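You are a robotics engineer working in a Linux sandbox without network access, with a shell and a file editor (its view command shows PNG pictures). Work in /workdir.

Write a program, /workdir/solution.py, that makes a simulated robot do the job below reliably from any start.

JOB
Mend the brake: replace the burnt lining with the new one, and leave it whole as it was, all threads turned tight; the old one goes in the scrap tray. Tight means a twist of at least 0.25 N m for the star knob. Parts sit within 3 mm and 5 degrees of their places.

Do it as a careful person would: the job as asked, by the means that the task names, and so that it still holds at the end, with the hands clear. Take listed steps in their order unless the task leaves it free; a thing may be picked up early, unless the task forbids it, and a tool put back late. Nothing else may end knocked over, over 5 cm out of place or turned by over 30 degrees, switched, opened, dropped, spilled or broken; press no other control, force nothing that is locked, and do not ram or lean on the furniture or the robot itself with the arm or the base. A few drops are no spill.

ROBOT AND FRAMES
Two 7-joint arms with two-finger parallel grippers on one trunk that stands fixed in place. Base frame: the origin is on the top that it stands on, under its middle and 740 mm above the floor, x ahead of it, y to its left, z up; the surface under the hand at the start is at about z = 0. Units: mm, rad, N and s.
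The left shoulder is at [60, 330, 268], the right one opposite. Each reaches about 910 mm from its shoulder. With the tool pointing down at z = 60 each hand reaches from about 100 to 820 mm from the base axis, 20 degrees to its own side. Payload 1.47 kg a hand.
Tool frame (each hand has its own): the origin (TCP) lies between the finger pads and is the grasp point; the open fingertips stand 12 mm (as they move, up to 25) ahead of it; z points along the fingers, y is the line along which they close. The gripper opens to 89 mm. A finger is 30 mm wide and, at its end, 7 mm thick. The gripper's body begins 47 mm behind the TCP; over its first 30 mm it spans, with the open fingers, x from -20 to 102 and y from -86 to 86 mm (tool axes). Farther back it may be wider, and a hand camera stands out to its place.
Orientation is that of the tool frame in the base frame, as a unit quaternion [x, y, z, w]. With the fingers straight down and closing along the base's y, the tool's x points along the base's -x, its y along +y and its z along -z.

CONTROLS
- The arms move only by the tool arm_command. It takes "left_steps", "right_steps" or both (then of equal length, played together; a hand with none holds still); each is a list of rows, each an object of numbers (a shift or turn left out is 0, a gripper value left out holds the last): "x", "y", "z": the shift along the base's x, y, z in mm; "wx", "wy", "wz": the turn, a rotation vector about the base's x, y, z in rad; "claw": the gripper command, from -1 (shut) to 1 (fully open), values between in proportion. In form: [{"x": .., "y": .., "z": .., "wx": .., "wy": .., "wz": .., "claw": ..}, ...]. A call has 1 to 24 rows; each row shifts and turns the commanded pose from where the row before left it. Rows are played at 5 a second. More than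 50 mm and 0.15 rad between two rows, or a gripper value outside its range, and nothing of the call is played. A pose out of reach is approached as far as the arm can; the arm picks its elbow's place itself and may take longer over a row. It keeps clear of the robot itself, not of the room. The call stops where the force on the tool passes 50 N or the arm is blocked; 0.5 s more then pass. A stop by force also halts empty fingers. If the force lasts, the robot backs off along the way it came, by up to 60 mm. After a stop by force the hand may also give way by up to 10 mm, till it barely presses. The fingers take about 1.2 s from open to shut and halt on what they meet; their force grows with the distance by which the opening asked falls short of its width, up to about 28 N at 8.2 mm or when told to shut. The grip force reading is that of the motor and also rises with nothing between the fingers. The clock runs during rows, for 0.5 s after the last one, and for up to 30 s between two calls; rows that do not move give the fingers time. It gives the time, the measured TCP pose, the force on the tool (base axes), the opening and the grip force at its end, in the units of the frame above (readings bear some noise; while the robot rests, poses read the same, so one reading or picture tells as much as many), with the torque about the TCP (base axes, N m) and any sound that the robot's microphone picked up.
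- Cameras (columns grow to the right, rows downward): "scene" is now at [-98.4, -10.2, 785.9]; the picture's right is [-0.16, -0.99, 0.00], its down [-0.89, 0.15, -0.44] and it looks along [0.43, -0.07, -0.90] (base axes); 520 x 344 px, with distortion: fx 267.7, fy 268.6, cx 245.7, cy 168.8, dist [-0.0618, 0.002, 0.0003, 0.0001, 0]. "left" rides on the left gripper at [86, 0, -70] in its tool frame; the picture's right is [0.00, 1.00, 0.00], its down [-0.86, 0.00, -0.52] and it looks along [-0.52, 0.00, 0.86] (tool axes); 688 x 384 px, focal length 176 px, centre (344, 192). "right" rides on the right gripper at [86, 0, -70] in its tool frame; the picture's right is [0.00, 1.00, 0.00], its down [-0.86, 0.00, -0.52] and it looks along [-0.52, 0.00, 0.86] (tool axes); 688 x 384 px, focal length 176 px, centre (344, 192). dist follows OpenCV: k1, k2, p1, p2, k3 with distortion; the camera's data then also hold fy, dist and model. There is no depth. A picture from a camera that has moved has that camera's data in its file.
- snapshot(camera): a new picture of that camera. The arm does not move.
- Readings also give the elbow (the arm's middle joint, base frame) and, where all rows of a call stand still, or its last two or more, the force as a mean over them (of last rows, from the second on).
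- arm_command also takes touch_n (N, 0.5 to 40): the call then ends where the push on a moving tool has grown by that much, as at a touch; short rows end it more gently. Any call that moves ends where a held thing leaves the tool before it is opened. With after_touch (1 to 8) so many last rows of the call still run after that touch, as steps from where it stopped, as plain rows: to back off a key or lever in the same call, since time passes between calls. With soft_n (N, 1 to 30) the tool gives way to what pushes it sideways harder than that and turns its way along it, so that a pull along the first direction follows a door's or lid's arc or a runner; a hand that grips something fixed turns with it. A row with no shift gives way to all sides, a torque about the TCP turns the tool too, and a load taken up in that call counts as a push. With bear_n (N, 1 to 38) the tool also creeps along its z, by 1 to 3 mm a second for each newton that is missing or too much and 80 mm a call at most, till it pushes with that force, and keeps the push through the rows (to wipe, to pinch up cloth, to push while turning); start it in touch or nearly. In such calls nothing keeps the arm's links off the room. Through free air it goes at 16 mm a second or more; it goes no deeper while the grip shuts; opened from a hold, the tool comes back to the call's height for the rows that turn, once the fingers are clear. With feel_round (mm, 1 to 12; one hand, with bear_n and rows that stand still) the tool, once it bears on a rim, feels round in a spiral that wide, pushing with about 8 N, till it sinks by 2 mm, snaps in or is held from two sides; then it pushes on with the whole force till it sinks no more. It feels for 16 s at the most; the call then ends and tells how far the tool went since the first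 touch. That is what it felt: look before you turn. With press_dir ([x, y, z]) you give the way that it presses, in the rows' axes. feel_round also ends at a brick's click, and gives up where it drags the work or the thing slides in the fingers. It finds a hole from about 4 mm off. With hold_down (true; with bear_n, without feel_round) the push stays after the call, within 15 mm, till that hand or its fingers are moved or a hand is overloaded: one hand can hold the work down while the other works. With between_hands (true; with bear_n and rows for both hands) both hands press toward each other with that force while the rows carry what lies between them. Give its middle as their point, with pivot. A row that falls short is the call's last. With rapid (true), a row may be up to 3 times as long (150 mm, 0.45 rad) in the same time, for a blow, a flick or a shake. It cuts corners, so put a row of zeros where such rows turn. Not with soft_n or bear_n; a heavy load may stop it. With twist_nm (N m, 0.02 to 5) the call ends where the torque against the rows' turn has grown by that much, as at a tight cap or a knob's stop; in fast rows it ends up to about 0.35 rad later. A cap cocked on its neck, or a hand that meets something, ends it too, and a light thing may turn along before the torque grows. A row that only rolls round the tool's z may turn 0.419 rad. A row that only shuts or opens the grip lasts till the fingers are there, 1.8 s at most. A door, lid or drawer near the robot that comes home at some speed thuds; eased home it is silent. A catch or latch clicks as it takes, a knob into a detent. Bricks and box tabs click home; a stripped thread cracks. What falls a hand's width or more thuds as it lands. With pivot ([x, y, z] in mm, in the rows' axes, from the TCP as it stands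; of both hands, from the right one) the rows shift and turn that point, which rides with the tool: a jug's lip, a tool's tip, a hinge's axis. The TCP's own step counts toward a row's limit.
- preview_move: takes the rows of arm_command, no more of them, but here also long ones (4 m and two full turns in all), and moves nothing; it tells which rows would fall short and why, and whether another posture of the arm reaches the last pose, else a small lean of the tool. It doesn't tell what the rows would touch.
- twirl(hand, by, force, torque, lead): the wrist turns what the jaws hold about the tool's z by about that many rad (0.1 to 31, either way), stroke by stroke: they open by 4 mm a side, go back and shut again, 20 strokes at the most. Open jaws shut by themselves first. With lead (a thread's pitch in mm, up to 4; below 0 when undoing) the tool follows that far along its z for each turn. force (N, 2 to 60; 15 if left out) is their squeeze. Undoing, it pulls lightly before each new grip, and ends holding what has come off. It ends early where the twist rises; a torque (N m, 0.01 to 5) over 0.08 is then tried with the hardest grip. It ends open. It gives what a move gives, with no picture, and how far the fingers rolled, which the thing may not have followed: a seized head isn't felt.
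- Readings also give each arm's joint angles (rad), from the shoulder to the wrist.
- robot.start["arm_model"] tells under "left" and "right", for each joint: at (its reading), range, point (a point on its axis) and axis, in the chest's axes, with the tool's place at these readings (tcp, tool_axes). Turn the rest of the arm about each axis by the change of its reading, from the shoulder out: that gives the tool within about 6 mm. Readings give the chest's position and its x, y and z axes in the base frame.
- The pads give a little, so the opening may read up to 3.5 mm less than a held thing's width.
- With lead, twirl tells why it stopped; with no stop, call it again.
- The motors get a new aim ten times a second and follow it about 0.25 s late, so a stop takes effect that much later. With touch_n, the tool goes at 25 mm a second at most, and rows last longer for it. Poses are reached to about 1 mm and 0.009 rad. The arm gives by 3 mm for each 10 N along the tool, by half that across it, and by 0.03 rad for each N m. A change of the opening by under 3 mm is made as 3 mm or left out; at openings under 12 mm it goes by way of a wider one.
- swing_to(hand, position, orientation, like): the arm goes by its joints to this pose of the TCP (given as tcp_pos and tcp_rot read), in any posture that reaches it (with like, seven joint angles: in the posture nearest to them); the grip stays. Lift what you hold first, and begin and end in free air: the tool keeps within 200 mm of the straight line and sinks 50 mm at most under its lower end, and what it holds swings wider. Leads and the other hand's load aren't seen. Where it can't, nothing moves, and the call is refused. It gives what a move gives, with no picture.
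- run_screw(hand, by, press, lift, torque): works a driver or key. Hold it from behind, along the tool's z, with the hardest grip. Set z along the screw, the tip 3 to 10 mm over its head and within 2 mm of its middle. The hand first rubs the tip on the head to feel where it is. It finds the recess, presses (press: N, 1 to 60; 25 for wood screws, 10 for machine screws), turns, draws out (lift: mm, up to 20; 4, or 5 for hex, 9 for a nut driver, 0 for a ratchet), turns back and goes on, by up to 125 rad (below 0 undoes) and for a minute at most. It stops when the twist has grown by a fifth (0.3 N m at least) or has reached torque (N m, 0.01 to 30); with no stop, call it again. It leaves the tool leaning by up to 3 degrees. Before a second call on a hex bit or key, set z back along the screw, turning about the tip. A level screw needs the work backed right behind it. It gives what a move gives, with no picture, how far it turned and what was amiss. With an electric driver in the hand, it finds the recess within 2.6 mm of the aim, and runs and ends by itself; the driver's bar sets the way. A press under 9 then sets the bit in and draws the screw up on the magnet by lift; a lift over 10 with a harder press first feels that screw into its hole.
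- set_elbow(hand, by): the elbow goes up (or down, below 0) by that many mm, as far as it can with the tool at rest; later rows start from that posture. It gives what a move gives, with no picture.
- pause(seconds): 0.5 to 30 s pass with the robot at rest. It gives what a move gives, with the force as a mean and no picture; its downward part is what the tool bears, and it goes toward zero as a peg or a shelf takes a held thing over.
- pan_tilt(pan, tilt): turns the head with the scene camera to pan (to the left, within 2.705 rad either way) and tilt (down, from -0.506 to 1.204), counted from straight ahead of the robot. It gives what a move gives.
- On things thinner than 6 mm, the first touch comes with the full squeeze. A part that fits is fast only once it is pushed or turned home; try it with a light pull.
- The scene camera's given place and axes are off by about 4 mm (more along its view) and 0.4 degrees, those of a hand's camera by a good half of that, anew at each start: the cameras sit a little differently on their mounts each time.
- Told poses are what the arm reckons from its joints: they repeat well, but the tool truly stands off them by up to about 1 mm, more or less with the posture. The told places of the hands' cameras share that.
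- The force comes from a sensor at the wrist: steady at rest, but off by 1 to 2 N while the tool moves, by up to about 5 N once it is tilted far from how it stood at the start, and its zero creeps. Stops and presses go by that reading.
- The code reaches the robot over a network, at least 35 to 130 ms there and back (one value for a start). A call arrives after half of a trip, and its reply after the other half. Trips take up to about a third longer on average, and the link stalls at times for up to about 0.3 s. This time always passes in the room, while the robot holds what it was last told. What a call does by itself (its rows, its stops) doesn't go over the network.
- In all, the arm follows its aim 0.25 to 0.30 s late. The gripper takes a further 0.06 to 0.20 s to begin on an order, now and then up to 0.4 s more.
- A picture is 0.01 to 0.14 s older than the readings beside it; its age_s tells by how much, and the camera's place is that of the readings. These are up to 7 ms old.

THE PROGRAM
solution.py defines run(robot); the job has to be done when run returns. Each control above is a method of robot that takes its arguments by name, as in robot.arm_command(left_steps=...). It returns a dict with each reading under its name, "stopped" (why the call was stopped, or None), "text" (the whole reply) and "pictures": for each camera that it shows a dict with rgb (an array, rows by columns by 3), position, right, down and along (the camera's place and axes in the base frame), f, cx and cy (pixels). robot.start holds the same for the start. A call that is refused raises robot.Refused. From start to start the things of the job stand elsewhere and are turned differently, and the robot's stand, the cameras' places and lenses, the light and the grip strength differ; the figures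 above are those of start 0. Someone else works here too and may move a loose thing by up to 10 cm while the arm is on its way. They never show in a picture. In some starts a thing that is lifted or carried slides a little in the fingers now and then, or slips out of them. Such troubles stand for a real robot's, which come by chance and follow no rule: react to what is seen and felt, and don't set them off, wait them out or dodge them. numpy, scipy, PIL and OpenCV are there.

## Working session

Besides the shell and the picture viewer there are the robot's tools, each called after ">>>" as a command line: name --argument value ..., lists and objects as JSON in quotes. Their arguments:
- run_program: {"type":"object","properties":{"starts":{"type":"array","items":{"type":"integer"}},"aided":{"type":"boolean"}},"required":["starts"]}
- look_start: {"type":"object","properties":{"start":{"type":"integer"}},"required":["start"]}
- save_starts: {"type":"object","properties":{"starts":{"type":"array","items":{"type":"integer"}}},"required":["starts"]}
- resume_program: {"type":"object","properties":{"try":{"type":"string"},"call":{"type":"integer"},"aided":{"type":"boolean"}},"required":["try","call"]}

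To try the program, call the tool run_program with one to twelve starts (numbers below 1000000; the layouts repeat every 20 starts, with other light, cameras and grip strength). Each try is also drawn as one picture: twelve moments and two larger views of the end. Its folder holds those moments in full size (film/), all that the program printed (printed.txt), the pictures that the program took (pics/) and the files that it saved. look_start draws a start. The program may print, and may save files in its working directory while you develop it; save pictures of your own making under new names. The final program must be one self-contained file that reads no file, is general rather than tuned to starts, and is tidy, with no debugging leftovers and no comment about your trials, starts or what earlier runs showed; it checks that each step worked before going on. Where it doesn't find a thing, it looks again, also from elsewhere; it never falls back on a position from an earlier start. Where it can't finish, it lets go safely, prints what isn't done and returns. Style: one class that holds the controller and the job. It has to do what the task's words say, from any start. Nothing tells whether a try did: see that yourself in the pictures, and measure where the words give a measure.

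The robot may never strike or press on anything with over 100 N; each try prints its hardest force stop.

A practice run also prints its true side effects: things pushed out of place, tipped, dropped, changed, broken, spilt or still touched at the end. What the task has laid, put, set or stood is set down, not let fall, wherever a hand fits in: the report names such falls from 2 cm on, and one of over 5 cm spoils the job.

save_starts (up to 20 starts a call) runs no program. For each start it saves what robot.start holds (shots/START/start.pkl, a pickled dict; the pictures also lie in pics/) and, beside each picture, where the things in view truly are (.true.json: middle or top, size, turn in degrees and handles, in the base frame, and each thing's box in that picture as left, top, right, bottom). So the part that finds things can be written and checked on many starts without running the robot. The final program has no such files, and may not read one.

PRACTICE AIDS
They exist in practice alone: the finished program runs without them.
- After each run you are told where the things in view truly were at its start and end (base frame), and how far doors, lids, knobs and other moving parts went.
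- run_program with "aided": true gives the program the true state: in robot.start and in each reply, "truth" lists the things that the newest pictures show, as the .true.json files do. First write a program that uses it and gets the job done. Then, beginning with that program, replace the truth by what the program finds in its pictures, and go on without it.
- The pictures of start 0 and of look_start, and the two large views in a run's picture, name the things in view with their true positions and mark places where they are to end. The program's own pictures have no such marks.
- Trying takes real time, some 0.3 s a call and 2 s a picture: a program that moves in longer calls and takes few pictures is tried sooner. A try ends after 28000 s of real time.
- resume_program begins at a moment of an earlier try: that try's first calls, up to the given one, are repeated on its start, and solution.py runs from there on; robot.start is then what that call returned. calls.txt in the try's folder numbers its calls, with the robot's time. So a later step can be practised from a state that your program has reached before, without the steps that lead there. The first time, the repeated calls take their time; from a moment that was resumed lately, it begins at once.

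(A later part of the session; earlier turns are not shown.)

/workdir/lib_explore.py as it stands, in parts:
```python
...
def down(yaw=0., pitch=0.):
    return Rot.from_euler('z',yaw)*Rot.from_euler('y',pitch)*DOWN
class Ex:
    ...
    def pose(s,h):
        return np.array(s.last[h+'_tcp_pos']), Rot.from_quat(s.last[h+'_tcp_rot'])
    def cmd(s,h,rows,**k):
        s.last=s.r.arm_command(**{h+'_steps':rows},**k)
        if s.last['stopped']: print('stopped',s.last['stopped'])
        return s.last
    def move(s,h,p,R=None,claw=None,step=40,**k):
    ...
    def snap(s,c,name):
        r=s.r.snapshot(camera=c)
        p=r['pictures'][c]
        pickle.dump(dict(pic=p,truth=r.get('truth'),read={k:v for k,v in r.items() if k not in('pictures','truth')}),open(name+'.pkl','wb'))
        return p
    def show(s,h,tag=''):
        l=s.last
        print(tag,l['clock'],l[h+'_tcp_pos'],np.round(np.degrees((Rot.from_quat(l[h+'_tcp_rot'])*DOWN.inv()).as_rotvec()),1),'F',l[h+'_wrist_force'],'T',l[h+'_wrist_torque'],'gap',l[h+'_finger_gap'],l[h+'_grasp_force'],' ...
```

View /workdir/tmp/a.png

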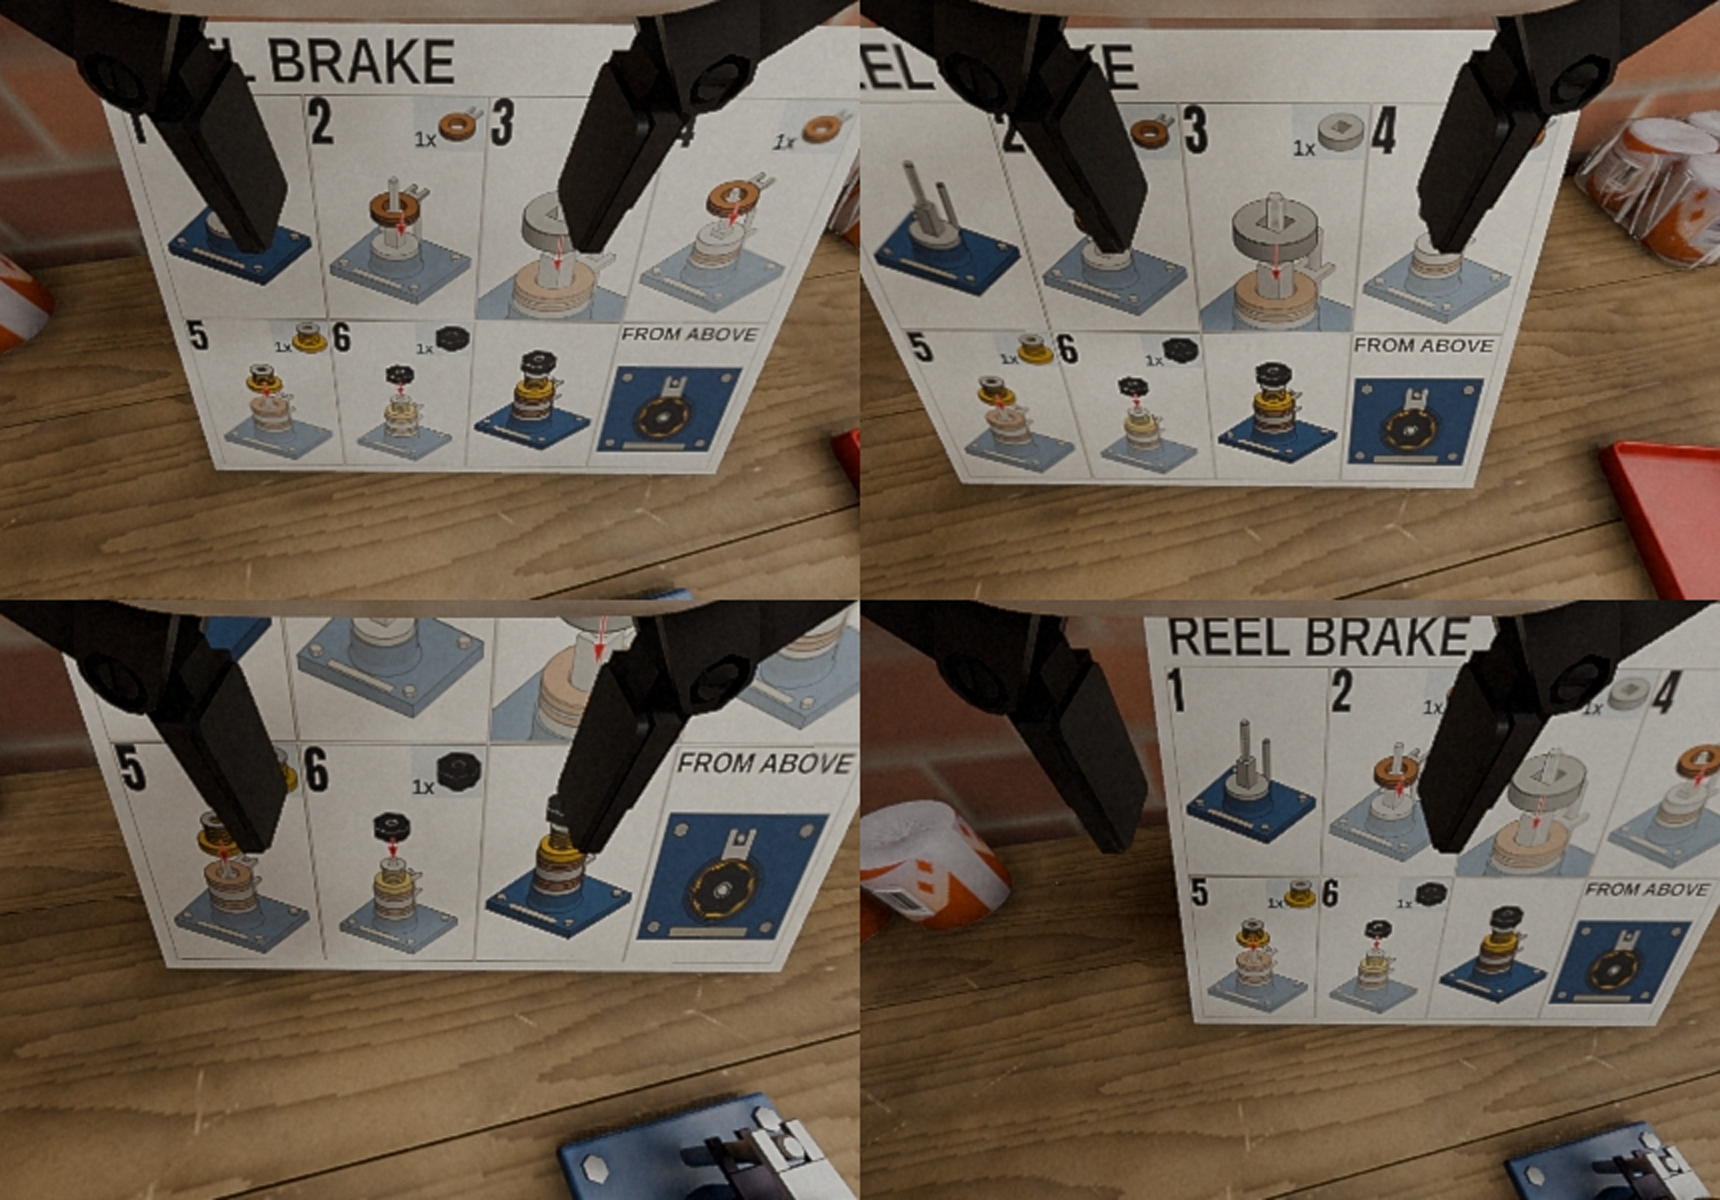

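View /workdir/tmp/b.png

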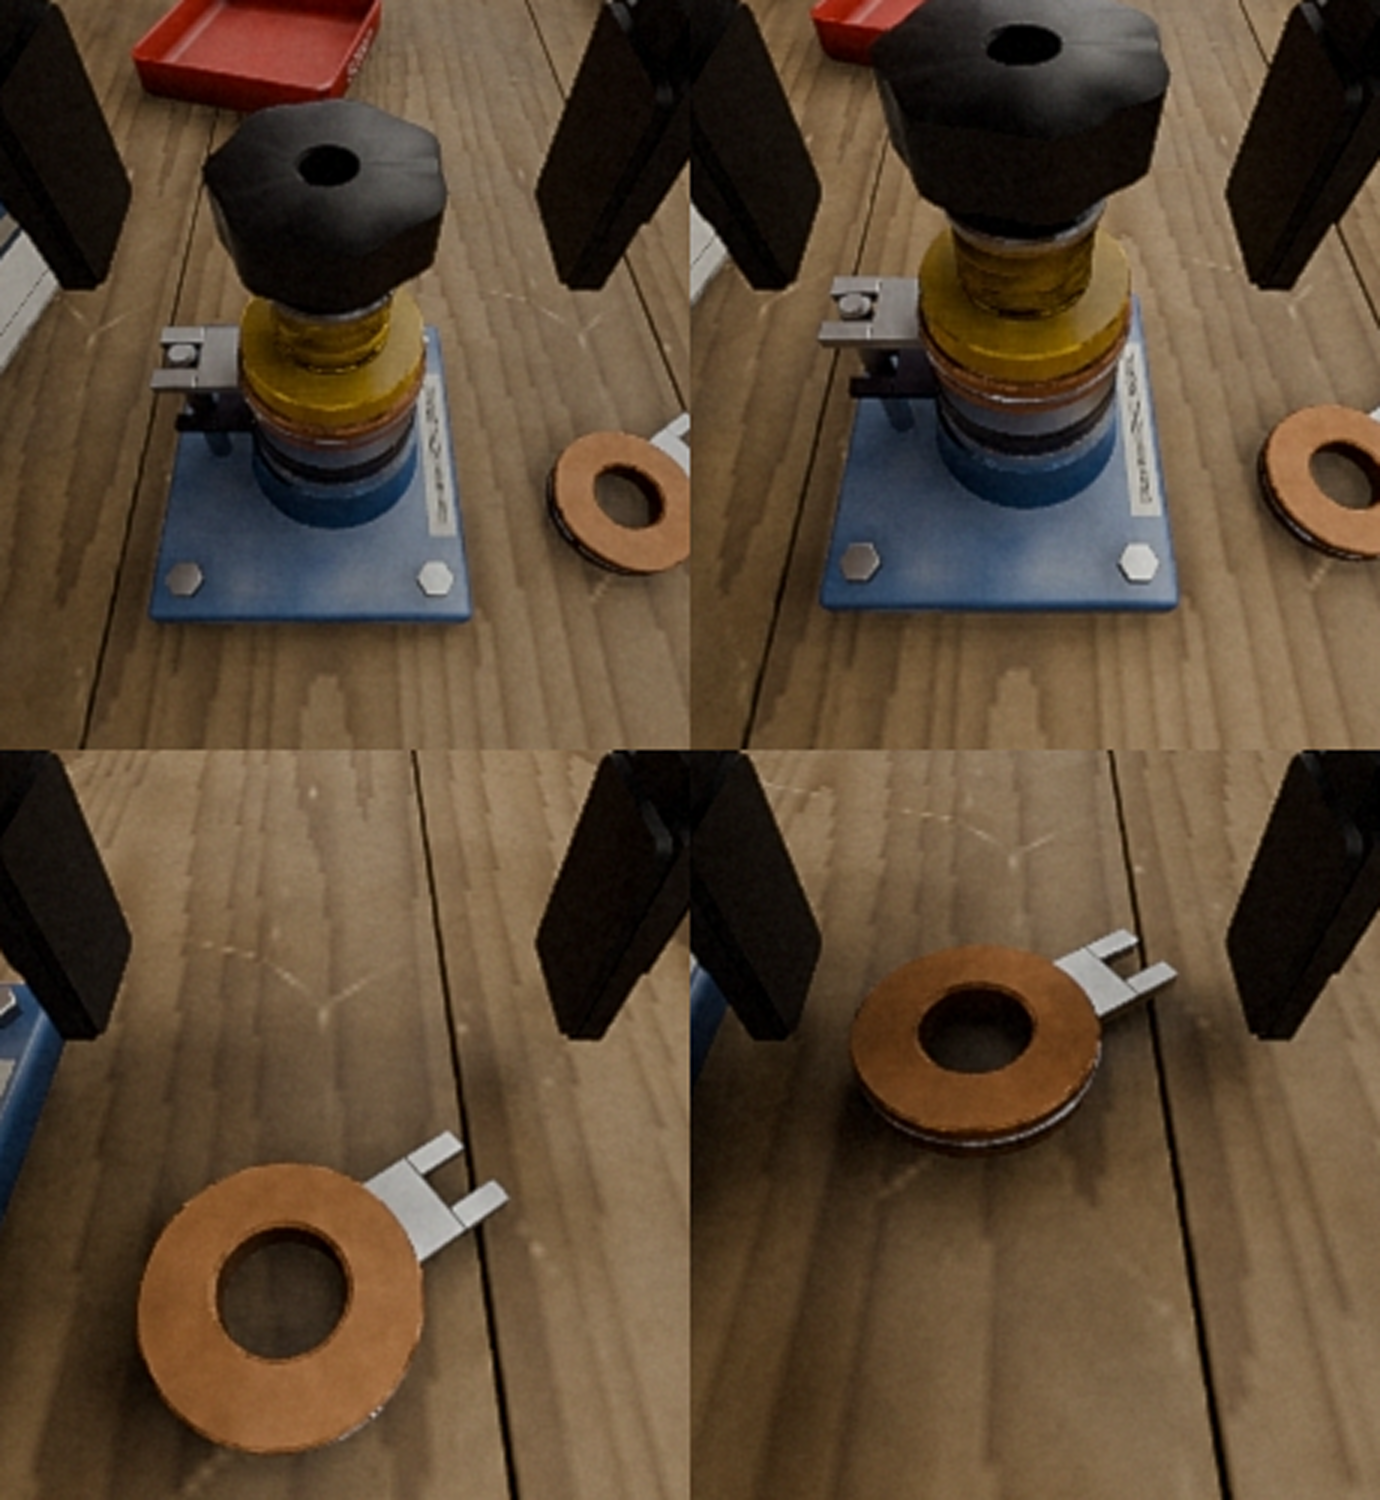

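```bash
cd /workdir; python3 -c "
import pickle,numpy as np
from scipy.spatial.transform import Rotation as Rot
for i in range(20):
    s=pickle.load(open(f'shots/{i}/start.pkl','rb'))
    o=[]
    for h in ['left','right']:
        p=s['pictures'][h]; R=Rot.from_quat(s[h+'_tcp_rot'])
        o.append((p['rgb'].shape[:2],p['f'],p['cx'],p['cy'],p.get('dist'),np.round(R.inv().apply(p['position']-s[h+'_tcp_pos']),1).tolist(),np.round(R.inv().apply(p['along']),3).tolist()))
    p=s['pictures']['scene']
    print(i,o,p['f'],p['rgb'].shape)
"
cat lib_explore.py > solution.py; cat >> solution.py <<'EOF'

def tr(e):
    r=e.r.snapshot(camera='scene'); r2=e.r.snapshot(camera='left')
    seen={}
    for t in r['truth']+r2['truth']:
        if 'centre' in t: seen[(t['name'],tuple(t['centre']))]=(t['yaw'],t['tilt'],t['foot_top_z'])
    for k,v in seen.items():
        if k[0] not in('brake leaflet','scrap tray'): print('   ',k,v)
def run(robot):
    e=Ex(robot)
    e.move('right',[300,-300,370])
    h='left'
    e.move(h,[330,290,40],down())
    for gap in [89,75,64,56,52,46,38,28,16,0]:
        e.cmd(h,[dict(claw=gap/44.5-1)]*3)
        e.cmd(h,[dict(z=-3)]*12,touch_n=3)
        e.last=robot.pause(seconds=0.5)
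        e.show(h,f'gap{gap}')
        e.move(h,[330,290,33])
    e.move(h,[330,290,200],claw=1)
    e.move(h,[310,100,200],down())
    e.move(h,[310,100,137],down(),claw=0.4)
    print(robot.snapshot(camera='left')['truth'])
    e.cmd(h,[dict(claw=-1)]); e.show(h,'grip'); 
    e.snap(h,'k0')
    for i in range(3):
        e.last=robot.twirl(hand=h,by=-6.28,force=30,lead=-1.5,torque=1.0)
        print([l for l in e.last['text'].split('\n') if not l.startswith(('left_','right_','chest','head'))])
        e.show(h,'tw'); tr(e)
EOF
```

```text
0 [((384, 688), 175.8, 344.0, 192.0, None, [86.2, 0.6, -70.0], [-0.52, 0.0, 0.854]), ((384, 688), 175.8, 344.0, 192.0, None, [86.6, -0.1, -70.1], [-0.52, 0.001, 0.854])] 267.7 (344, 520, 3)
1 [((384, 688), 175.8, 344.0, 192.0, None, [86.1, 0.7, -69.8], [-0.517, -0.0, 0.856]), ((384, 688), 175.8, 344.0, 192.0, None, [86.7, 0.1, -69.7], [-0.517, 0.0, 0.856])] 245.6 (344, 520, 3)
2 [((384, 688), 175.8, 344.0, 192.0, None, [86.2, -0.3, -69.6], [-0.518, 0.003, 0.855]), ((384, 688), 175.8, 344.0, 192.0, None, [85.9, -0.8, -70.0], [-0.517, 0.002, 0.856])] 299.2 (344, 520, 3)
3 [((384, 688), 175.8, 344.0, 192.0, None, [86.6, -0.2, -69.9], [-0.517, 0.0, 0.856]), ((384, 688), 175.8, 344.0, 192.0, None, [85.8, -0.9, -69.9], [-0.518, 0.001, 0.856])] 274.9 (344, 520, 3)
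4 [((384, 688), 175.8, 344.0, 192.0, None, [85.6, -0.8, -69.8], [-0.516, -0.001, 0.857]), ((384, 688), 175.8, 344.0, 192.0, None, [85.0, -0.5, -70.0], [-0.516, -0.0, 0.856])] 304.0 (344, 520, 3)
5 [((384, 688), 175.8, 344.0, 192.0, None, [85.6, 0.6, -70.0], [-0.519, 0.001, 0.855]), ((384, 688), 175.8, 344.0, 192.0, None, [86.4, 0.6, -69.9], [-0.518, -0.0, 0.856])] 260.5 (344, 520, 3)
6 [((384, 688), 175.8, 344.0, 192.0, None, [85.1, 0.8, -70.0], [-0.519, 0.001, 0.855]), ((384, 688), 175.8, 344.0, 192.0, None, [85.9, 0.8, -69.9], [-0.518, 0.0, 0.856])] 278.1 (344, 520, 3)
7 [((384, 688), 175.8, 344.0, 192.0, None, [84.8, 0.3, -69.9], [-0.517, 0.001, 0.856]), ((384, 688), 175.8, 344.0, 192.0, None, [85.5, 0.9, -70.2], [-0.518, 0.001, 0.856])] 308.0 (344, 520, 3)
8 [((384, 688), 175.8, 344.0, 192.0, None, [86.3, -0.7, -69.9], [-0.518, -0.001, 0.855]), ((384, 688), 175.8, 344.0, 192.0, None, [85.7, -1.0, -69.6], [-0.518, -0.001, 0.855])] 292.3 (344, 520, 3)
9 [((384, 688), 175.8, 344.0, 192.0, None, [85.0, 0.5, -70.5], [-0.517, 0.002, 0.856]), ((384, 688), 175.8, 344.0, 192.0, None, [85.6, 0.5, -70.2], [-0.517, 0.002, 0.856])] 267.1 (344, 520, 3)
10 [((384, 688), 175.8, 344.0, 192.0, None, [86.5, -0.5, -69.7], [-0.517, -0.0, 0.856]), ((384, 688), 175.8, 344.0, 192.0, None, [85.7, -1.1, -69.8], [-0.516, 0.0, 0.856])] 247.5 (344, 520, 3)
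11 [((384, 688), 175.8, 344.0, 192.0, None, [85.2, -0.4, -70.0], [-0.518, 0.003, 0.856]), ((384, 688), 175.8, 344.0, 192.0, None, [85.0, 0.0, -70.2], [-0.518, 0.002, 0.856])] 301.1 (344, 520, 3)
12 [((384, 688), 175.8, 344.0, 192.0, None, [84.9, -0.3, -70.2], [-0.517, -0.001, 0.856]), ((384, 688), 175.8, 344.0, 192.0, None, [85.1, 0.1, -69.5], [-0.519, -0.001, 0.855])] 252.8 (344, 520, 3)
13 [((384, 688), 175.8, 344.0, 192.0, None, [85.4, -0.6, -70.2], [-0.517, -0.001, 0.856]), ((384, 688), 175.8, 344.0, 192.0, None, [84.8, -0.1, -70.1], [-0.518, -0.001, 0.856])] 301.4 (344, 520, 3)
14 [((384, 688), 175.8, 344.0, 192.0, None, [86.2, -0.4, -70.0], [-0.519, -0.0, 0.855]), ((384, 688), 175.8, 344.0, 192.0, None, [85.6, -0.7, -69.8], [-0.519, 0.001, 0.855])] 299.2 (344, 520, 3)
15 [((384, 688), 175.8, 344.0, 192.0, None, [86.7, -0.5, -69.8], [-0.517, -0.001, 0.856]), ((384, 688), 175.8, 344.0, 192.0, None, [85.7, -1.1, -69.8], [-0.517, -0.0, 0.856])] 245.3 (344, 520, 3)
16 [((384, 688), 175.8, 344.0, 192.0, None, [86.5, 0.4, -70.2], [-0.518, -0.001, 0.855]), ((384, 688), 175.8, 344.0, 192.0, None, [86.5, -0.3, -70.0], [-0.518, 0.0, 0.855])] 258.1 (344, 520, 3)
17 [((384, 688), 175.8, 344.0, 192.0, None, [86.6, -0.3, -70.0], [-0.516, -0.002, 0.856]), ((384, 688), 175.8, 344.0, 192.0, None, [85.8, -1.1, -70.0], [-0.516, -0.002, 0.857])] 266.7 (344, 520, 3)
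18 [((384, 688), 175.8, 344.0, 192.0, None, [84.8, 0.1, -69.7], [-0.517, 0.001, 0.856]), ((384, 688), 175.8, 344.0, 192.0, None, [85.2, 1.1, -69.9], [-0.516, -0.001, 0.857])] 287.7 (344, 520, 3)
19 [((384, 688), 175.8, 344.0, 192.0, None, [84.9, 0.4, -69.9], [-0.516, -0.0, 0.856]), ((384, 688), 175.8, 344.0, 192.0, None, [85.6, 1.0, -70.1], [-0.517, -0.001, 0.856])] 274.9 (344, 520, 3)
```

>>> run_program --starts '[0]' --aided true

```text
start 0: the program ran to its end; ended at 168 s after 57 calls; force stops 0; side effects: none; picture: runs/004_start0/film.png
truly, at the start (base frame, mm): lining middle [195.0, 112.0, 6.0], turned 125.0 degrees; brake disc middle [310.0, 100.0, 58.0], turned -90.0 degrees; lining middle [322.0, 100.0, 69.0], turned -90.0 degrees; spring plate middle [310.0, 100.0, 91.0], turned -90.0 degrees; star knob middle [310.0, 100.0, 119.0], turned -90.0 degrees; burnt lining middle [322.0, 100.0, 46.0], turned -90.0 degrees; scrap top [358.0, -197.0, 4.0], turned -107.0 degrees; scrap tray middle [358.0, -197.0, 13.0], turned -107.0 degrees; brake leaflet middle [572.0, 149.0, 133.0], turned -103.0 degrees
truly, at the end (base frame, mm): lining middle [195.0, 112.0, 6.0], turned 125.0 degrees; brake disc middle [310.0, 100.0, 58.0], turned -90.0 degrees; lining middle [321.0, 100.0, 70.0], turned -90.0 degrees; spring plate middle [310.0, 100.0, 91.0], turned -90.0 degrees; star knob middle [310.0, 100.0, 123.0], turned -91.0 degrees; burnt lining middle [321.0, 100.0, 46.0], turned -90.0 degrees; scrap top [358.0, -197.0, 4.0], turned -107.0 degrees; brake leaflet middle [572.0, 149.0, 133.0], turned -103.0 degrees; scrap tray middle [358.0, -197.0, 13.0], turned -107.0 degrees
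': 'burnt lining', 'centre': [322.0, 100.0, 46.0], 'size': [52.0, 75.0, 11.0], 'yaw': -90.0, 'tilt': 0, 'foot_top_z': [40.0, 51.0]}, {'name': 'scrap', 'top': [358.0, -197.0, 4.0], 'size': [124.0, 124.0], 'yaw': -107.0}, {'name': 'brake leaflet', 'centre': [572.0, 149.0, 133.0], 'size': [420.0, 193.0, 265.0], 'yaw': -103.0, 'tilt': 0, 'foot_top_z': [0.0, 265.0]}, {'name': 'scrap tray', 'centre': [358.0, -197.0, 13.0], 'size': [130.0, 130.0, 25.0], 'yaw': -107.0, 'tilt': 0, 'foot_top_z': [0.0, 25.0]}]
grip 64.1 [309.6, 99.9, 136.7] [0.1 0.  0.1] F [-0.2, 3.2, 1.8] T [0.16, -0.01, 0.01] gap 46.1 27.0 j [1.351, -0.367, -0.607, 2.628, -0.279, 0.841, -2.175] None
['clock: 90.3', 'fingers rolled: -6.283', 'strokes: 3']
tw 90.3 [310.3, 100.0, 137.9] [ -0.    0.5 179.9] F [0.0, 0.0, 0.0] T [0.0, 0.02, 0.0] gap 67.6 0.0 j [0.679, -0.309, 0.061, 2.635, 0.031, 0.812, 0.716] None
    ('lining', (195.0, 112.0, 6.0)) (125.0, 0, [0.0, 11.0])
    ('brake disc', (310.0, 100.0, 58.0)) (-90.0, 0, [51.0, 64.0])
    ('lining', (321.0, 100.0, 70.0)) (-90.0, 0, [64.0, 75.0])
    ('spring plate', (310.0, 100.0, 91.0)) (-90.0, 0, [75.0, 107.0])
    ('star knob', (310.0, 100.0, 120.0)) (-90.0, 0, [108.0, 132.0])
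    ('burnt lining', (321.0, 100.0, 46.0)) (-90.0, 0, [40.0, 51.0])
['clock: 128.6', 'fingers rolled: -6.283', 'strokes: 4']
tw 128.6 [310.2, 99.8, 139.0] [   0.2   -0.9 -179.9] F [0.0, -0.3, -0.1] T [0.04, 0.02, 0.01] gap 67.6 0.0 j [0.237, -0.358, 0.504, 2.634, 0.241, 0.831, 0.553] None
    ('lining', (195.0, 112.0, 6.0)) (125.0, 0, [0.0, 11.0])
    ('brake disc', (310.0, 100.0, 58.0)) (-90.0, 0, [51.0, 64.0])
    ('lining', (321.0, 100.0, 70.0)) (-90.0, 0, [64.0, 75.0])
    ('spring plate', (310.0, 100.0, 91.0)) (-90.0, 0, [75.0, 107.0])
    ('star knob', (310.0, 100.0, 122.0)) (-90.0, 0, [110.0, 134.0])
    ('burnt lining', (321.0, 100.0, 46.0)) (-90.0, 0, [40.0, 51.0])
['clock: 168.0', 'fingers rolled: -6.283', 'strokes: 4']
tw 168.0 [310.1, 100.2, 140.7] [  0.4   1.8 179.5] F [0.1, -0.1, -0.2] T [0.0, 0.02, -0.01] gap 67.6 0.0 j [0.229, -0.365, 0.506, 2.634, 0.26, 0.838, 0.524] None
    ('lining', (195.0, 112.0, 6.0)) (125.0, 0, [0.0, 11.0])
    ('brake disc', (310.0, 100.0, 58.0)) (-90.0, 0, [51.0, 64.0])
    ('lining', (321.0, 100.0, 70.0)) (-90.0, 0, [64.0, 75.0])
    ('spring plate', (310.0, 100.0, 91.0)) (-90.0, 0, [75.0, 107.0])
    ('star knob', (310.0, 100.0, 123.0)) (-91.0, 0, [111.0, 135.0])
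    ('burnt lining', (321.0, 100.0, 46.0)) (-90.0, 0, [40.0, 51.0])
```

```bash
cd /workdir; grep -E "^(gap|stopped)" runs/004_start0/printed.txt | cut -c1-150; ls -la --time-style=full-iso runs/004_start0 | head
```

```text
stopped stopped in row 11 (left hand): the force on the tool changed by as much as was asked; the commanded pose now lies on the row's line, as far al
gap89 9.7 [330.6, 289.6, 12.4] [0. 0. 0.] F [0.4, -0.1, 0.9] T [0.03, 0.0, 0.01] gap 88.8 0.4 j [1.321, -0.276, -1.374, 2.899, -0.757, 0.4, -2.47] Non
stopped stopped in row 7 (left hand): the force on the tool changed by as much as was asked; the commanded pose now lies on the row's line, as far alo
gap75 15.2 [329.1, 290.0, 17.5] [ 0.  -0.1  0. ] F [0.1, 0.1, 0.7] T [0.02, 0.05, 0.0] gap 75.2 0.4 j [1.255, -0.314, -1.314, 2.902, -0.782, 0.438, -2
stopped stopped in row 6 (left hand): the force on the tool changed by as much as was asked; the commanded pose now lies on the row's line, as far alo
gap64 20.3 [330.7, 289.8, 20.3] [ 0.  -0.1  0. ] F [0.7, -0.3, 1.2] T [0.01, 0.04, -0.01] gap 64.0 0.1 j [1.239, -0.328, -1.295, 2.897, -0.782, 0.456,
stopped stopped in row 6 (left hand): the force on the tool changed by as much as was asked; the commanded pose now lies on the row's line, as far alo
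gap56 25.5 [330.0, 290.6, 22.0] [ 0.  -0.1  0. ] F [0.5, 0.1, 1.0] T [0.04, 0.02, -0.02] gap 56.0 0.5 j [1.218, -0.34, -1.278, 2.899, -0.787, 0.468, -
stopped stopped in row 6 (left hand): the force on the tool changed by as much as was asked; the commanded pose now lies on the row's line, as far alo
gap52 30.6 [329.9, 290.1, 22.7] [ 0.  -0.2  0. ] F [0.4, -0.1, 1.1] T [0.04, 0.01, -0.01] gap 51.9 0.1 j [1.213, -0.344, -1.269, 2.899, -0.787, 0.471,
stopped stopped in row 5 (left hand): the force on the tool changed by as much as was asked; the commanded pose now lies on the row's line, as far alo
gap46 35.5 [329.6, 289.2, 23.8] [-0.1 -0.2  0.1] F [0.1, -0.5, 1.3] T [0.06, 0.03, 0.01] gap 46.1 0.1 j [1.206, -0.349, -1.258, 2.901, -0.785, 0.476, 
stopped stopped in row 5 (left hand): the force on the tool changed by as much as was asked; the commanded pose now lies on the row's line, as far alo
gap38 40.3 [330.7, 289.9, 24.6] [-0.1 -0.2  0.1] F [0.2, -0.2, 0.8] T [0.01, 0.0, 0.01] gap 37.9 0.1 j [1.199, -0.353, -1.255, 2.899, -0.785, 0.48, -2
stopped stopped in row 5 (left hand): the force on the tool changed by as much as was asked; the commanded pose now lies on the row's line, as far alo
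gap28 45.4 [329.7, 290.4, 25.3] [-0.1 -0.2  0.1] F [0.1, 0.0, 0.7] T [0.05, 0.01, 0.0] gap 28.0 0.3 j [1.187, -0.36, -1.244, 2.901, -0.789, 0.487, -2.
stopped stopped in row 4 (left hand): the force on the tool changed by as much as was asked; the commanded pose now lies on the row's line, as far alo
gap16 50.3 [329.8, 290.3, 25.5] [-0.1 -0.2  0.1] F [-0.2, 0.0, 0.9] T [0.05, 0.03, 0.0] gap 16.0 0.3 j [1.185, -0.36, -1.243, 2.901, -0.787, 0.487, -2
stopped stopped in row 5 (left hand): the force on the tool changed by as much as was asked; the commanded pose now lies on the row's line, as far alo
gap0 55.4 [330.0, 290.1, 24.4] [-0.2 -0.2  0.1] F [-0.3, -0.2, 0.6] T [0.03, 0.03, 0.0] gap 0.0 22.4 j [1.19, -0.353, -1.248, 2.901, -0.782, 0.478, -2
total 2284
drwxr-xr-x 4 agent agent    4096 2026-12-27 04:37:39.857334029 +0000 .
drwxr-xr-x 5 agent agent    4096 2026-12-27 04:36:19.017330619 +0000 ..
-rw-r--r-- 1 agent agent    1144 1970-01-01 00:00:00.000000000 +0000 calls.txt
drwxr-xr-x 2 agent agent    4096 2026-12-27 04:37:39.845334028 +0000 film
-rw-r--r-- 1 agent agent 1510440 1970-01-01 00:00:00.000000000 +0000 film.png
-rw-r--r-- 1 agent agent  794279 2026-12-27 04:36:44.638564899 +0000 k0.pkl
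drwxr-xr-x 2 agent agent    4096 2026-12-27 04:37:31.137513577 +0000 pics
-rw-r--r-- 1 agent agent    6485 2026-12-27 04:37:31.149333662 +0000 printed.txt
-rw-r--r-- 1 agent agent    2782 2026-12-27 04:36:19.024338698 +0000 solution.py
```

View /workdir/runs/004_start0/film.png

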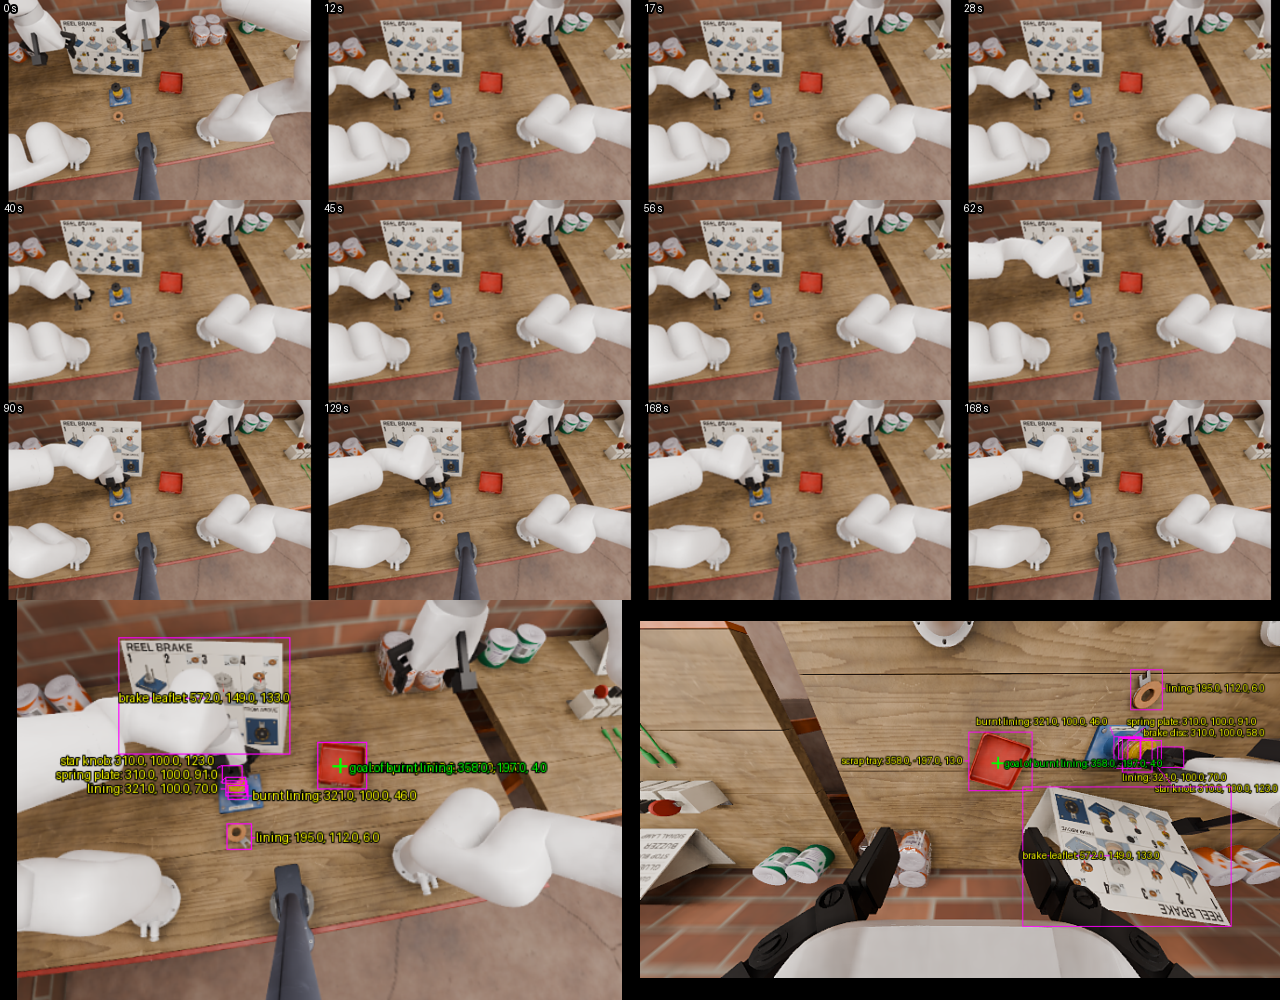

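```bash
cd /workdir; tail -12 runs/004_start0/calls.txt; cat >> lib_explore.py <<'EOF'
def tr(e):
    r=e.r.snapshot(camera='left')
    seen={}
    for t in r['truth']:
        if 'centre' in t: seen[(t['name'],tuple(t['centre']))]=(t['yaw'],t['tilt'],t['foot_top_z'])
    for k,v in seen.items():
        if k[0] not in('brake leaflet','scrap tray'): print('   ',k,v)
def extra(e):
    print([l for l in e.last['text'].split('\n') if not l.startswith(('left_','right_','chest','head','truth'))])
EOF
cat lib_explore.py > solution.py; cat >> solution.py <<'EOF'

def run(robot):
    e=Ex(robot)
    h='left'
    for i in range(8):
        e.last=robot.twirl(hand=h,by=-6.28,force=30,lead=-1.5,torque=1.0)
        extra(e)
        e.show(h,'tw'); tr(e)
        if e.last['left_finger_gap']<50: break
    e.snap(h,'k1')
EOF
```

```text
46 62.1 s snapshot
47 64.1 s arm_command
48 64.2 s snapshot
49 90.3 s twirl
50 90.3 s snapshot
51 90.4 s snapshot
52 128.6 s twirl
53 128.7 s snapshot
54 128.7 s snapshot
55 168.0 s twirl
56 168.1 s snapshot
57 168.1 s snapshot
```

>>> resume_program --try "runs/004_start0" --call 57 --aided true

```text
start 0: the program ran to its end; ended at 330 s after 11 calls; force stops 0; side effects: rb wheel is still touched; picture: runs/005_start0/film.png
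truly, at the start (base frame, mm): lining middle [195.0, 112.0, 6.0], turned 125.0 degrees; brake disc middle [310.0, 100.0, 58.0], turned -90.0 degrees; lining middle [322.0, 100.0, 69.0], turned -90.0 degrees; spring plate middle [310.0, 100.0, 91.0], turned -90.0 degrees; star knob middle [310.0, 100.0, 119.0], turned -90.0 degrees; burnt lining middle [322.0, 100.0, 46.0], turned -90.0 degrees; scrap top [358.0, -197.0, 4.0], turned -107.0 degrees; scrap tray middle [358.0, -197.0, 13.0], turned -107.0 degrees; brake leaflet middle [572.0, 149.0, 133.0], turned -103.0 degrees
truly, at the end (base frame, mm): lining middle [195.0, 112.0, 6.0], turned 125.0 degrees; brake disc middle [310.0, 100.0, 58.0], turned -90.0 degrees; lining middle [321.0, 100.0, 70.0], turned -90.0 degrees; spring plate middle [310.0, 100.0, 91.0], turned -90.0 degrees; star knob middle [310.0, 100.0, 133.0], turned 129.0 degrees; burnt lining middle [321.0, 100.0, 46.0], turned -90.0 degrees; scrap top [358.0, -197.0, 4.0], turned -107.0 degrees; brake leaflet middle [572.0, 149.0, 133.0], turned -103.0 degrees; scrap tray middle [358.0, -197.0, 13.0], turned -107.0 degrees
18, -0.375, 0.517, 2.632, 0.267, 0.843, 0.52] None
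    ('lining', (195.0, 112.0, 6.0)) (125.0, 0, [0.0, 11.0])
    ('brake disc', (310.0, 100.0, 58.0)) (-90.0, 0, [51.0, 64.0])
    ('lining', (321.0, 100.0, 70.0)) (-90.0, 0, [64.0, 75.0])
    ('spring plate', (310.0, 100.0, 91.0)) (-90.0, 0, [75.0, 107.0])
    ('star knob', (310.0, 100.0, 126.0)) (-90.0, 0, [114.0, 138.0])
    ('burnt lining', (321.0, 100.0, 46.0)) (-90.0, 0, [40.0, 51.0])
['clock: 285.8', 'fingers rolled: -6.283', 'strokes: 4']
tw 285.8 [309.8, 100.4, 144.9] [ -0.    2.7 178.4] F [0.0, -0.3, -0.2] T [0.04, 0.02, 0.0] gap 68.5 0.1 j [0.213, -0.386, 0.518, 2.635, 0.284, 0.846, 0.485] None
    ('lining', (195.0, 112.0, 6.0)) (125.0, 0, [0.0, 11.0])
    ('brake disc', (310.0, 100.0, 58.0)) (-90.0, 0, [51.0, 64.0])
    ('lining', (321.0, 100.0, 70.0)) (-90.0, 0, [64.0, 75.0])
    ('spring plate', (310.0, 100.0, 91.0)) (-90.0, 0, [75.0, 107.0])
    ('star knob', (310.0, 100.0, 127.0)) (-108.0, 0, [115.0, 139.0])
    ('burnt lining', (321.0, 100.0, 46.0)) (-90.0, 0, [40.0, 51.0])
['clock: 320.1', 'fingers rolled: -2.827', 'strokes: 4', 'stopped: it turns too hard, or the strokes slip, at about 0.85 N m']
tw 320.1 [312.2, 100.2, 145.1] [  0.4   2.9 178.9] F [0.4, 0.0, -0.2] T [0.0, 0.07, 0.0] gap 67.6 0.0 j [0.183, -0.382, 0.541, 2.627, 0.297, 0.85, 0.478] it turns too hard, or the strokes slip, at about 0.85 N m
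    ('lining', (195.0, 112.0, 6.0)) (125.0, 0, [0.0, 11.0])
    ('brake disc', (310.0, 100.0, 58.0)) (-90.0, 0, [51.0, 64.0])
    ('lining', (321.0, 100.0, 70.0)) (-90.0, 0, [64.0, 75.0])
    ('spring plate', (310.0, 100.0, 91.0)) (-90.0, 0, [75.0, 107.0])
    ('star knob', (310.0, 100.0, 127.0)) (-7.0, 0, [115.0, 139.0])
    ('burnt lining', (321.0, 100.0, 46.0)) (-90.0, 0, [40.0, 51.0])
['clock: 329.6', 'fingers rolled: -2.793', 'strokes: 2', 'stopped: it has come off its thread and is still held']
tw 329.6 [310.9, 100.2, 150.9] [ -1.5   0.1 -20.4] F [0.3, -0.2, -0.5] T [0.02, 0.06, 0.01] gap 45.2 25.9 j [-0.353, -0.658, 1.031, 2.578, 0.682, 1.049, 2.976] it has come off its thread and is still held
    ('lining', (195.0, 112.0, 6.0)) (125.0, 0, [0.0, 11.0])
    ('brake disc', (310.0, 100.0, 58.0)) (-90.0, 0, [51.0, 64.0])
    ('lining', (321.0, 100.0, 70.0)) (-90.0, 0, [64.0, 75.0])
    ('spring plate', (310.0, 100.0, 91.0)) (-90.0, 0, [75.0, 107.0])
    ('star knob', (310.0, 100.0, 133.0)) (129.0, 4, [120.0, 147.0])
    ('burnt lining', (321.0, 100.0, 46.0)) (-90.0, 0, [40.0, 51.0])
```

```bash
cd /workdir; python3 -c "
import pickle,numpy as np,cv2
a=pickle.load(open(f'runs/002_start0/br1.pkl','rb'))['pic']['rgb'][::-1,::-1][180:380,240:440]
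b=pickle.load(open(f'runs/004_start0/k0.pkl','rb'))['pic']['rgb'][::-1,::-1][90:290,240:440]
c=pickle.load(open(f'runs/005_start0/k1.pkl','rb'))['pic']['rgb'][::-1,::-1][90:290,240:440]
cv2.imwrite('tmp/b.png',cv2.resize(np.hstack([a,b,c]),None,fx=3,fy=3,interpolation=cv2.INTER_CUBIC)[:,:,::-1])
"
```

```text
(no output)
```

View /workdir/tmp/b.png

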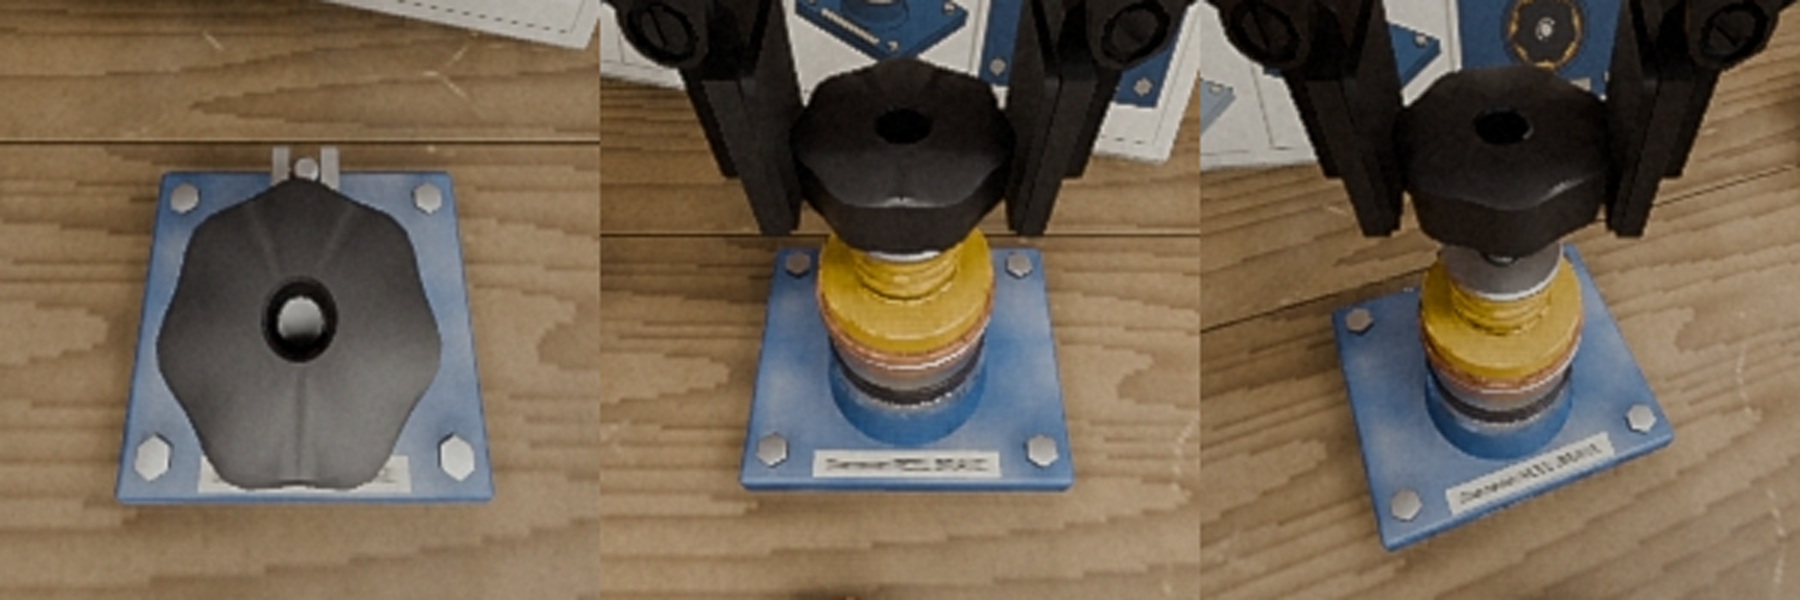

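```bash
cd /workdir; cat lib_explore.py > solution.py; cat >> solution.py <<'EOF'

def run(robot):
    e=Ex(robot)
    h='left'
    e.move('right',[300,-300,370])
    # open loop tracking of commanded pose
    p0,R0=e.pose(h)
    tgt=np.array([310,100,200.])
    e.move(h,tgt,down()); e.show(h,'a')
    for i in range(2):
        e.cmd(h,[{}]); e.show(h,'zero')
    for i in range(4):
        e.cmd(h,[dict(x=0.3)]); e.show(h,'x+.3')
    for i in range(4):
        e.cmd(h,[dict(x=-0.3)]); e.show(h,'x-.3')
    for i in range(3):
        e.cmd(h,[dict(z=-10)]*2); e.show(h,'down')
        e.cmd(h,[dict(z=10)]*2); e.show(h,'up')
    for i in range(5):
        e.move(h,tgt,down()); e.show(h,'corr')
    for i in range(3):
        e.cmd(h,[dict(wz=0.4)]*5); e.show(h,'rot')
        e.cmd(h,[dict(wz=-0.4)]*5); e.show(h,'back')
    e.cmd(h,[dict(z=-30)]*3+[dict(z=3)],touch_n=3); print(e.last['text'])
    e.move(h,[310,200,200],down(),claw=-1)
    e.move(h,[310,100,170],down(),claw=-1)
    e.cmd(h,[dict(z=-3)]*10,touch_n=3); print(e.last['text'])
    e.cmd(h,[{}]*2); print(e.last['text'])
    e.cmd(h,[dict(z=10)]); e.show(h,'up10')
    print(robot.preview_move(left_steps=[dict(x=900)]))
EOF
```

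```text
(no output)
```

>>> run_program --starts '[0]'

```text
start 0: the program ran to its end; ended at 43 s after 36 calls; force stops 1, the hardest at 71 N; side effects: none; picture: runs/006_start0/film.png
truly, at the start (base frame, mm): lining middle [195.0, 112.0, 6.0], turned 125.0 degrees; brake disc middle [310.0, 100.0, 58.0], turned -90.0 degrees; lining middle [322.0, 100.0, 69.0], turned -90.0 degrees; spring plate middle [310.0, 100.0, 91.0], turned -90.0 degrees; star knob middle [310.0, 100.0, 119.0], turned -90.0 degrees; burnt lining middle [322.0, 100.0, 46.0], turned -90.0 degrees; scrap top [358.0, -197.0, 4.0], turned -107.0 degrees; scrap tray middle [358.0, -197.0, 13.0], turned -107.0 degrees; brake leaflet middle [572.0, 149.0, 133.0], turned -103.0 degrees
truly, at the end (base frame, mm): lining middle [195.0, 112.0, 6.0], turned 125.0 degrees; brake disc middle [310.0, 100.0, 58.0], turned -90.0 degrees; lining middle [321.0, 100.0, 69.0], turned -90.0 degrees; spring plate middle [310.0, 100.0, 91.0], turned -90.0 degrees; star knob middle [310.0, 100.0, 119.0], turned -90.0 degrees; burnt lining middle [321.0, 100.0, 46.0], turned -90.0 degrees; scrap top [358.0, -197.0, 4.0], turned -107.0 degrees; brake leaflet middle [572.0, 149.0, 133.0], turned -103.0 degrees; scrap tray middle [358.0, -197.0, 13.0], turned -107.0 degrees
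nded pose now lies on the row's line, as far along as the tool got
clock: 41.2
left_tcp_pos: [309.8, 100.9, 155.5]
left_tcp_rot: [-0.001, 1.0, 0.0, -0.002]
left_wrist_force: [-0.1, -0.3, 0.9]
left_wrist_torque: [0.04, 0.01, 0.0]
left_finger_gap: 0.0
left_grasp_force: 22.0
left_joint angles: [1.227, -0.386, -0.478, 2.602, -0.222, 0.901, -2.222]
left_elbow: [59.9, 401.0, 557.1]
right_tcp_pos: [299.5, -299.9, 369.8]
right_tcp_rot: [0.001, 1.0, 0.0, -0.001]
right_wrist_force: [0.2, -0.1, 0.1]
right_wrist_torque: [0.02, 0.03, 0.0]
right_finger_gap: 88.8
right_grasp_force: 0.0
right_joint angles: [0.6, -0.829, -0.264, 2.269, -0.194, 1.682, -2.742]
right_elbow: [-81.8, -443.9, 503.0]
left joints allow a turn about the tool's z of: [1.571, -6.283]
chest position: [0.0, -0.0, 267.9]
chest axes: [[1.0, 0.0, 0.0], [0.0, 1.0, 0.0], [0.0, 0.0, 1.0]]
head pan, tilt: [-0.164, 1.117]
stops so far: 1, the hardest at 71 N
stopped in row 7 (left hand): the force on the tool changed by as much as was asked; the commanded pose now lies on the row's line, as far along as the tool got
clock: 42.2
left_tcp_pos: [309.8, 100.8, 155.6]
left_tcp_rot: [-0.001, 1.0, 0.0, -0.002]
left_wrist_force: [-0.1, 0.0, 0.6]
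left_mean force: [-0.09, 0.0, 0.71]
left_wrist_torque: [0.04, 0.01, 0.0]
left_finger_gap: 0.0
left_grasp_force: 21.5
left_joint angles: [1.227, -0.387, -0.478, 2.604, -0.22, 0.899, -2.222]
left_elbow: [59.9, 401.8, 556.8]
right_tcp_pos: [299.5, -299.9, 369.8]
right_tcp_rot: [0.001, 1.0, 0.0, -0.001]
right_wrist_force: [0.3, -0.1, 0.1]
right_mean force: [0.29, -0.18, 0.11]
right_wrist_torque: [0.0, 0.04, 0.0]
right_finger_gap: 88.8
right_grasp_force: 0.1
right_joint angles: [0.6, -0.829, -0.264, 2.269, -0.194, 1.682, -2.742]
right_elbow: [-81.8, -443.9, 503.0]
left joints allow a turn about the tool's z of: [1.571, -6.283]
chest position: [0.0, -0.0, 267.9]
chest axes: [[1.0, 0.0, 0.0], [0.0, 1.0, 0.0], [0.0, 0.0, 1.0]]
head pan, tilt: [-0.164, 1.117]
stops so far: 1, the hardest at 71 N
up10 43.1 [309.8, 101.4, 165.3] [0.  0.1 0.1] F [0.4, -0.3, 0.1] T [0.05, 0.07, 0.0] gap 0.0 21.2 j [1.223, -0.407, -0.469, 2.588, -0.222, 0.934, -2.218] None
{'stopped': None, 'text': 'left hand would fall short: row 1 (row 1: the arm is stretched; short by 480.0 mm and 0.0 rad; no clear posture reaches the last pose from here)', 'left hand would fall short': 'row 1 (row 1: the arm is stretched; short by 480.0 mm and 0.0 rad; no clear posture reaches the last pose from here)', 'pictures': {}}
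```

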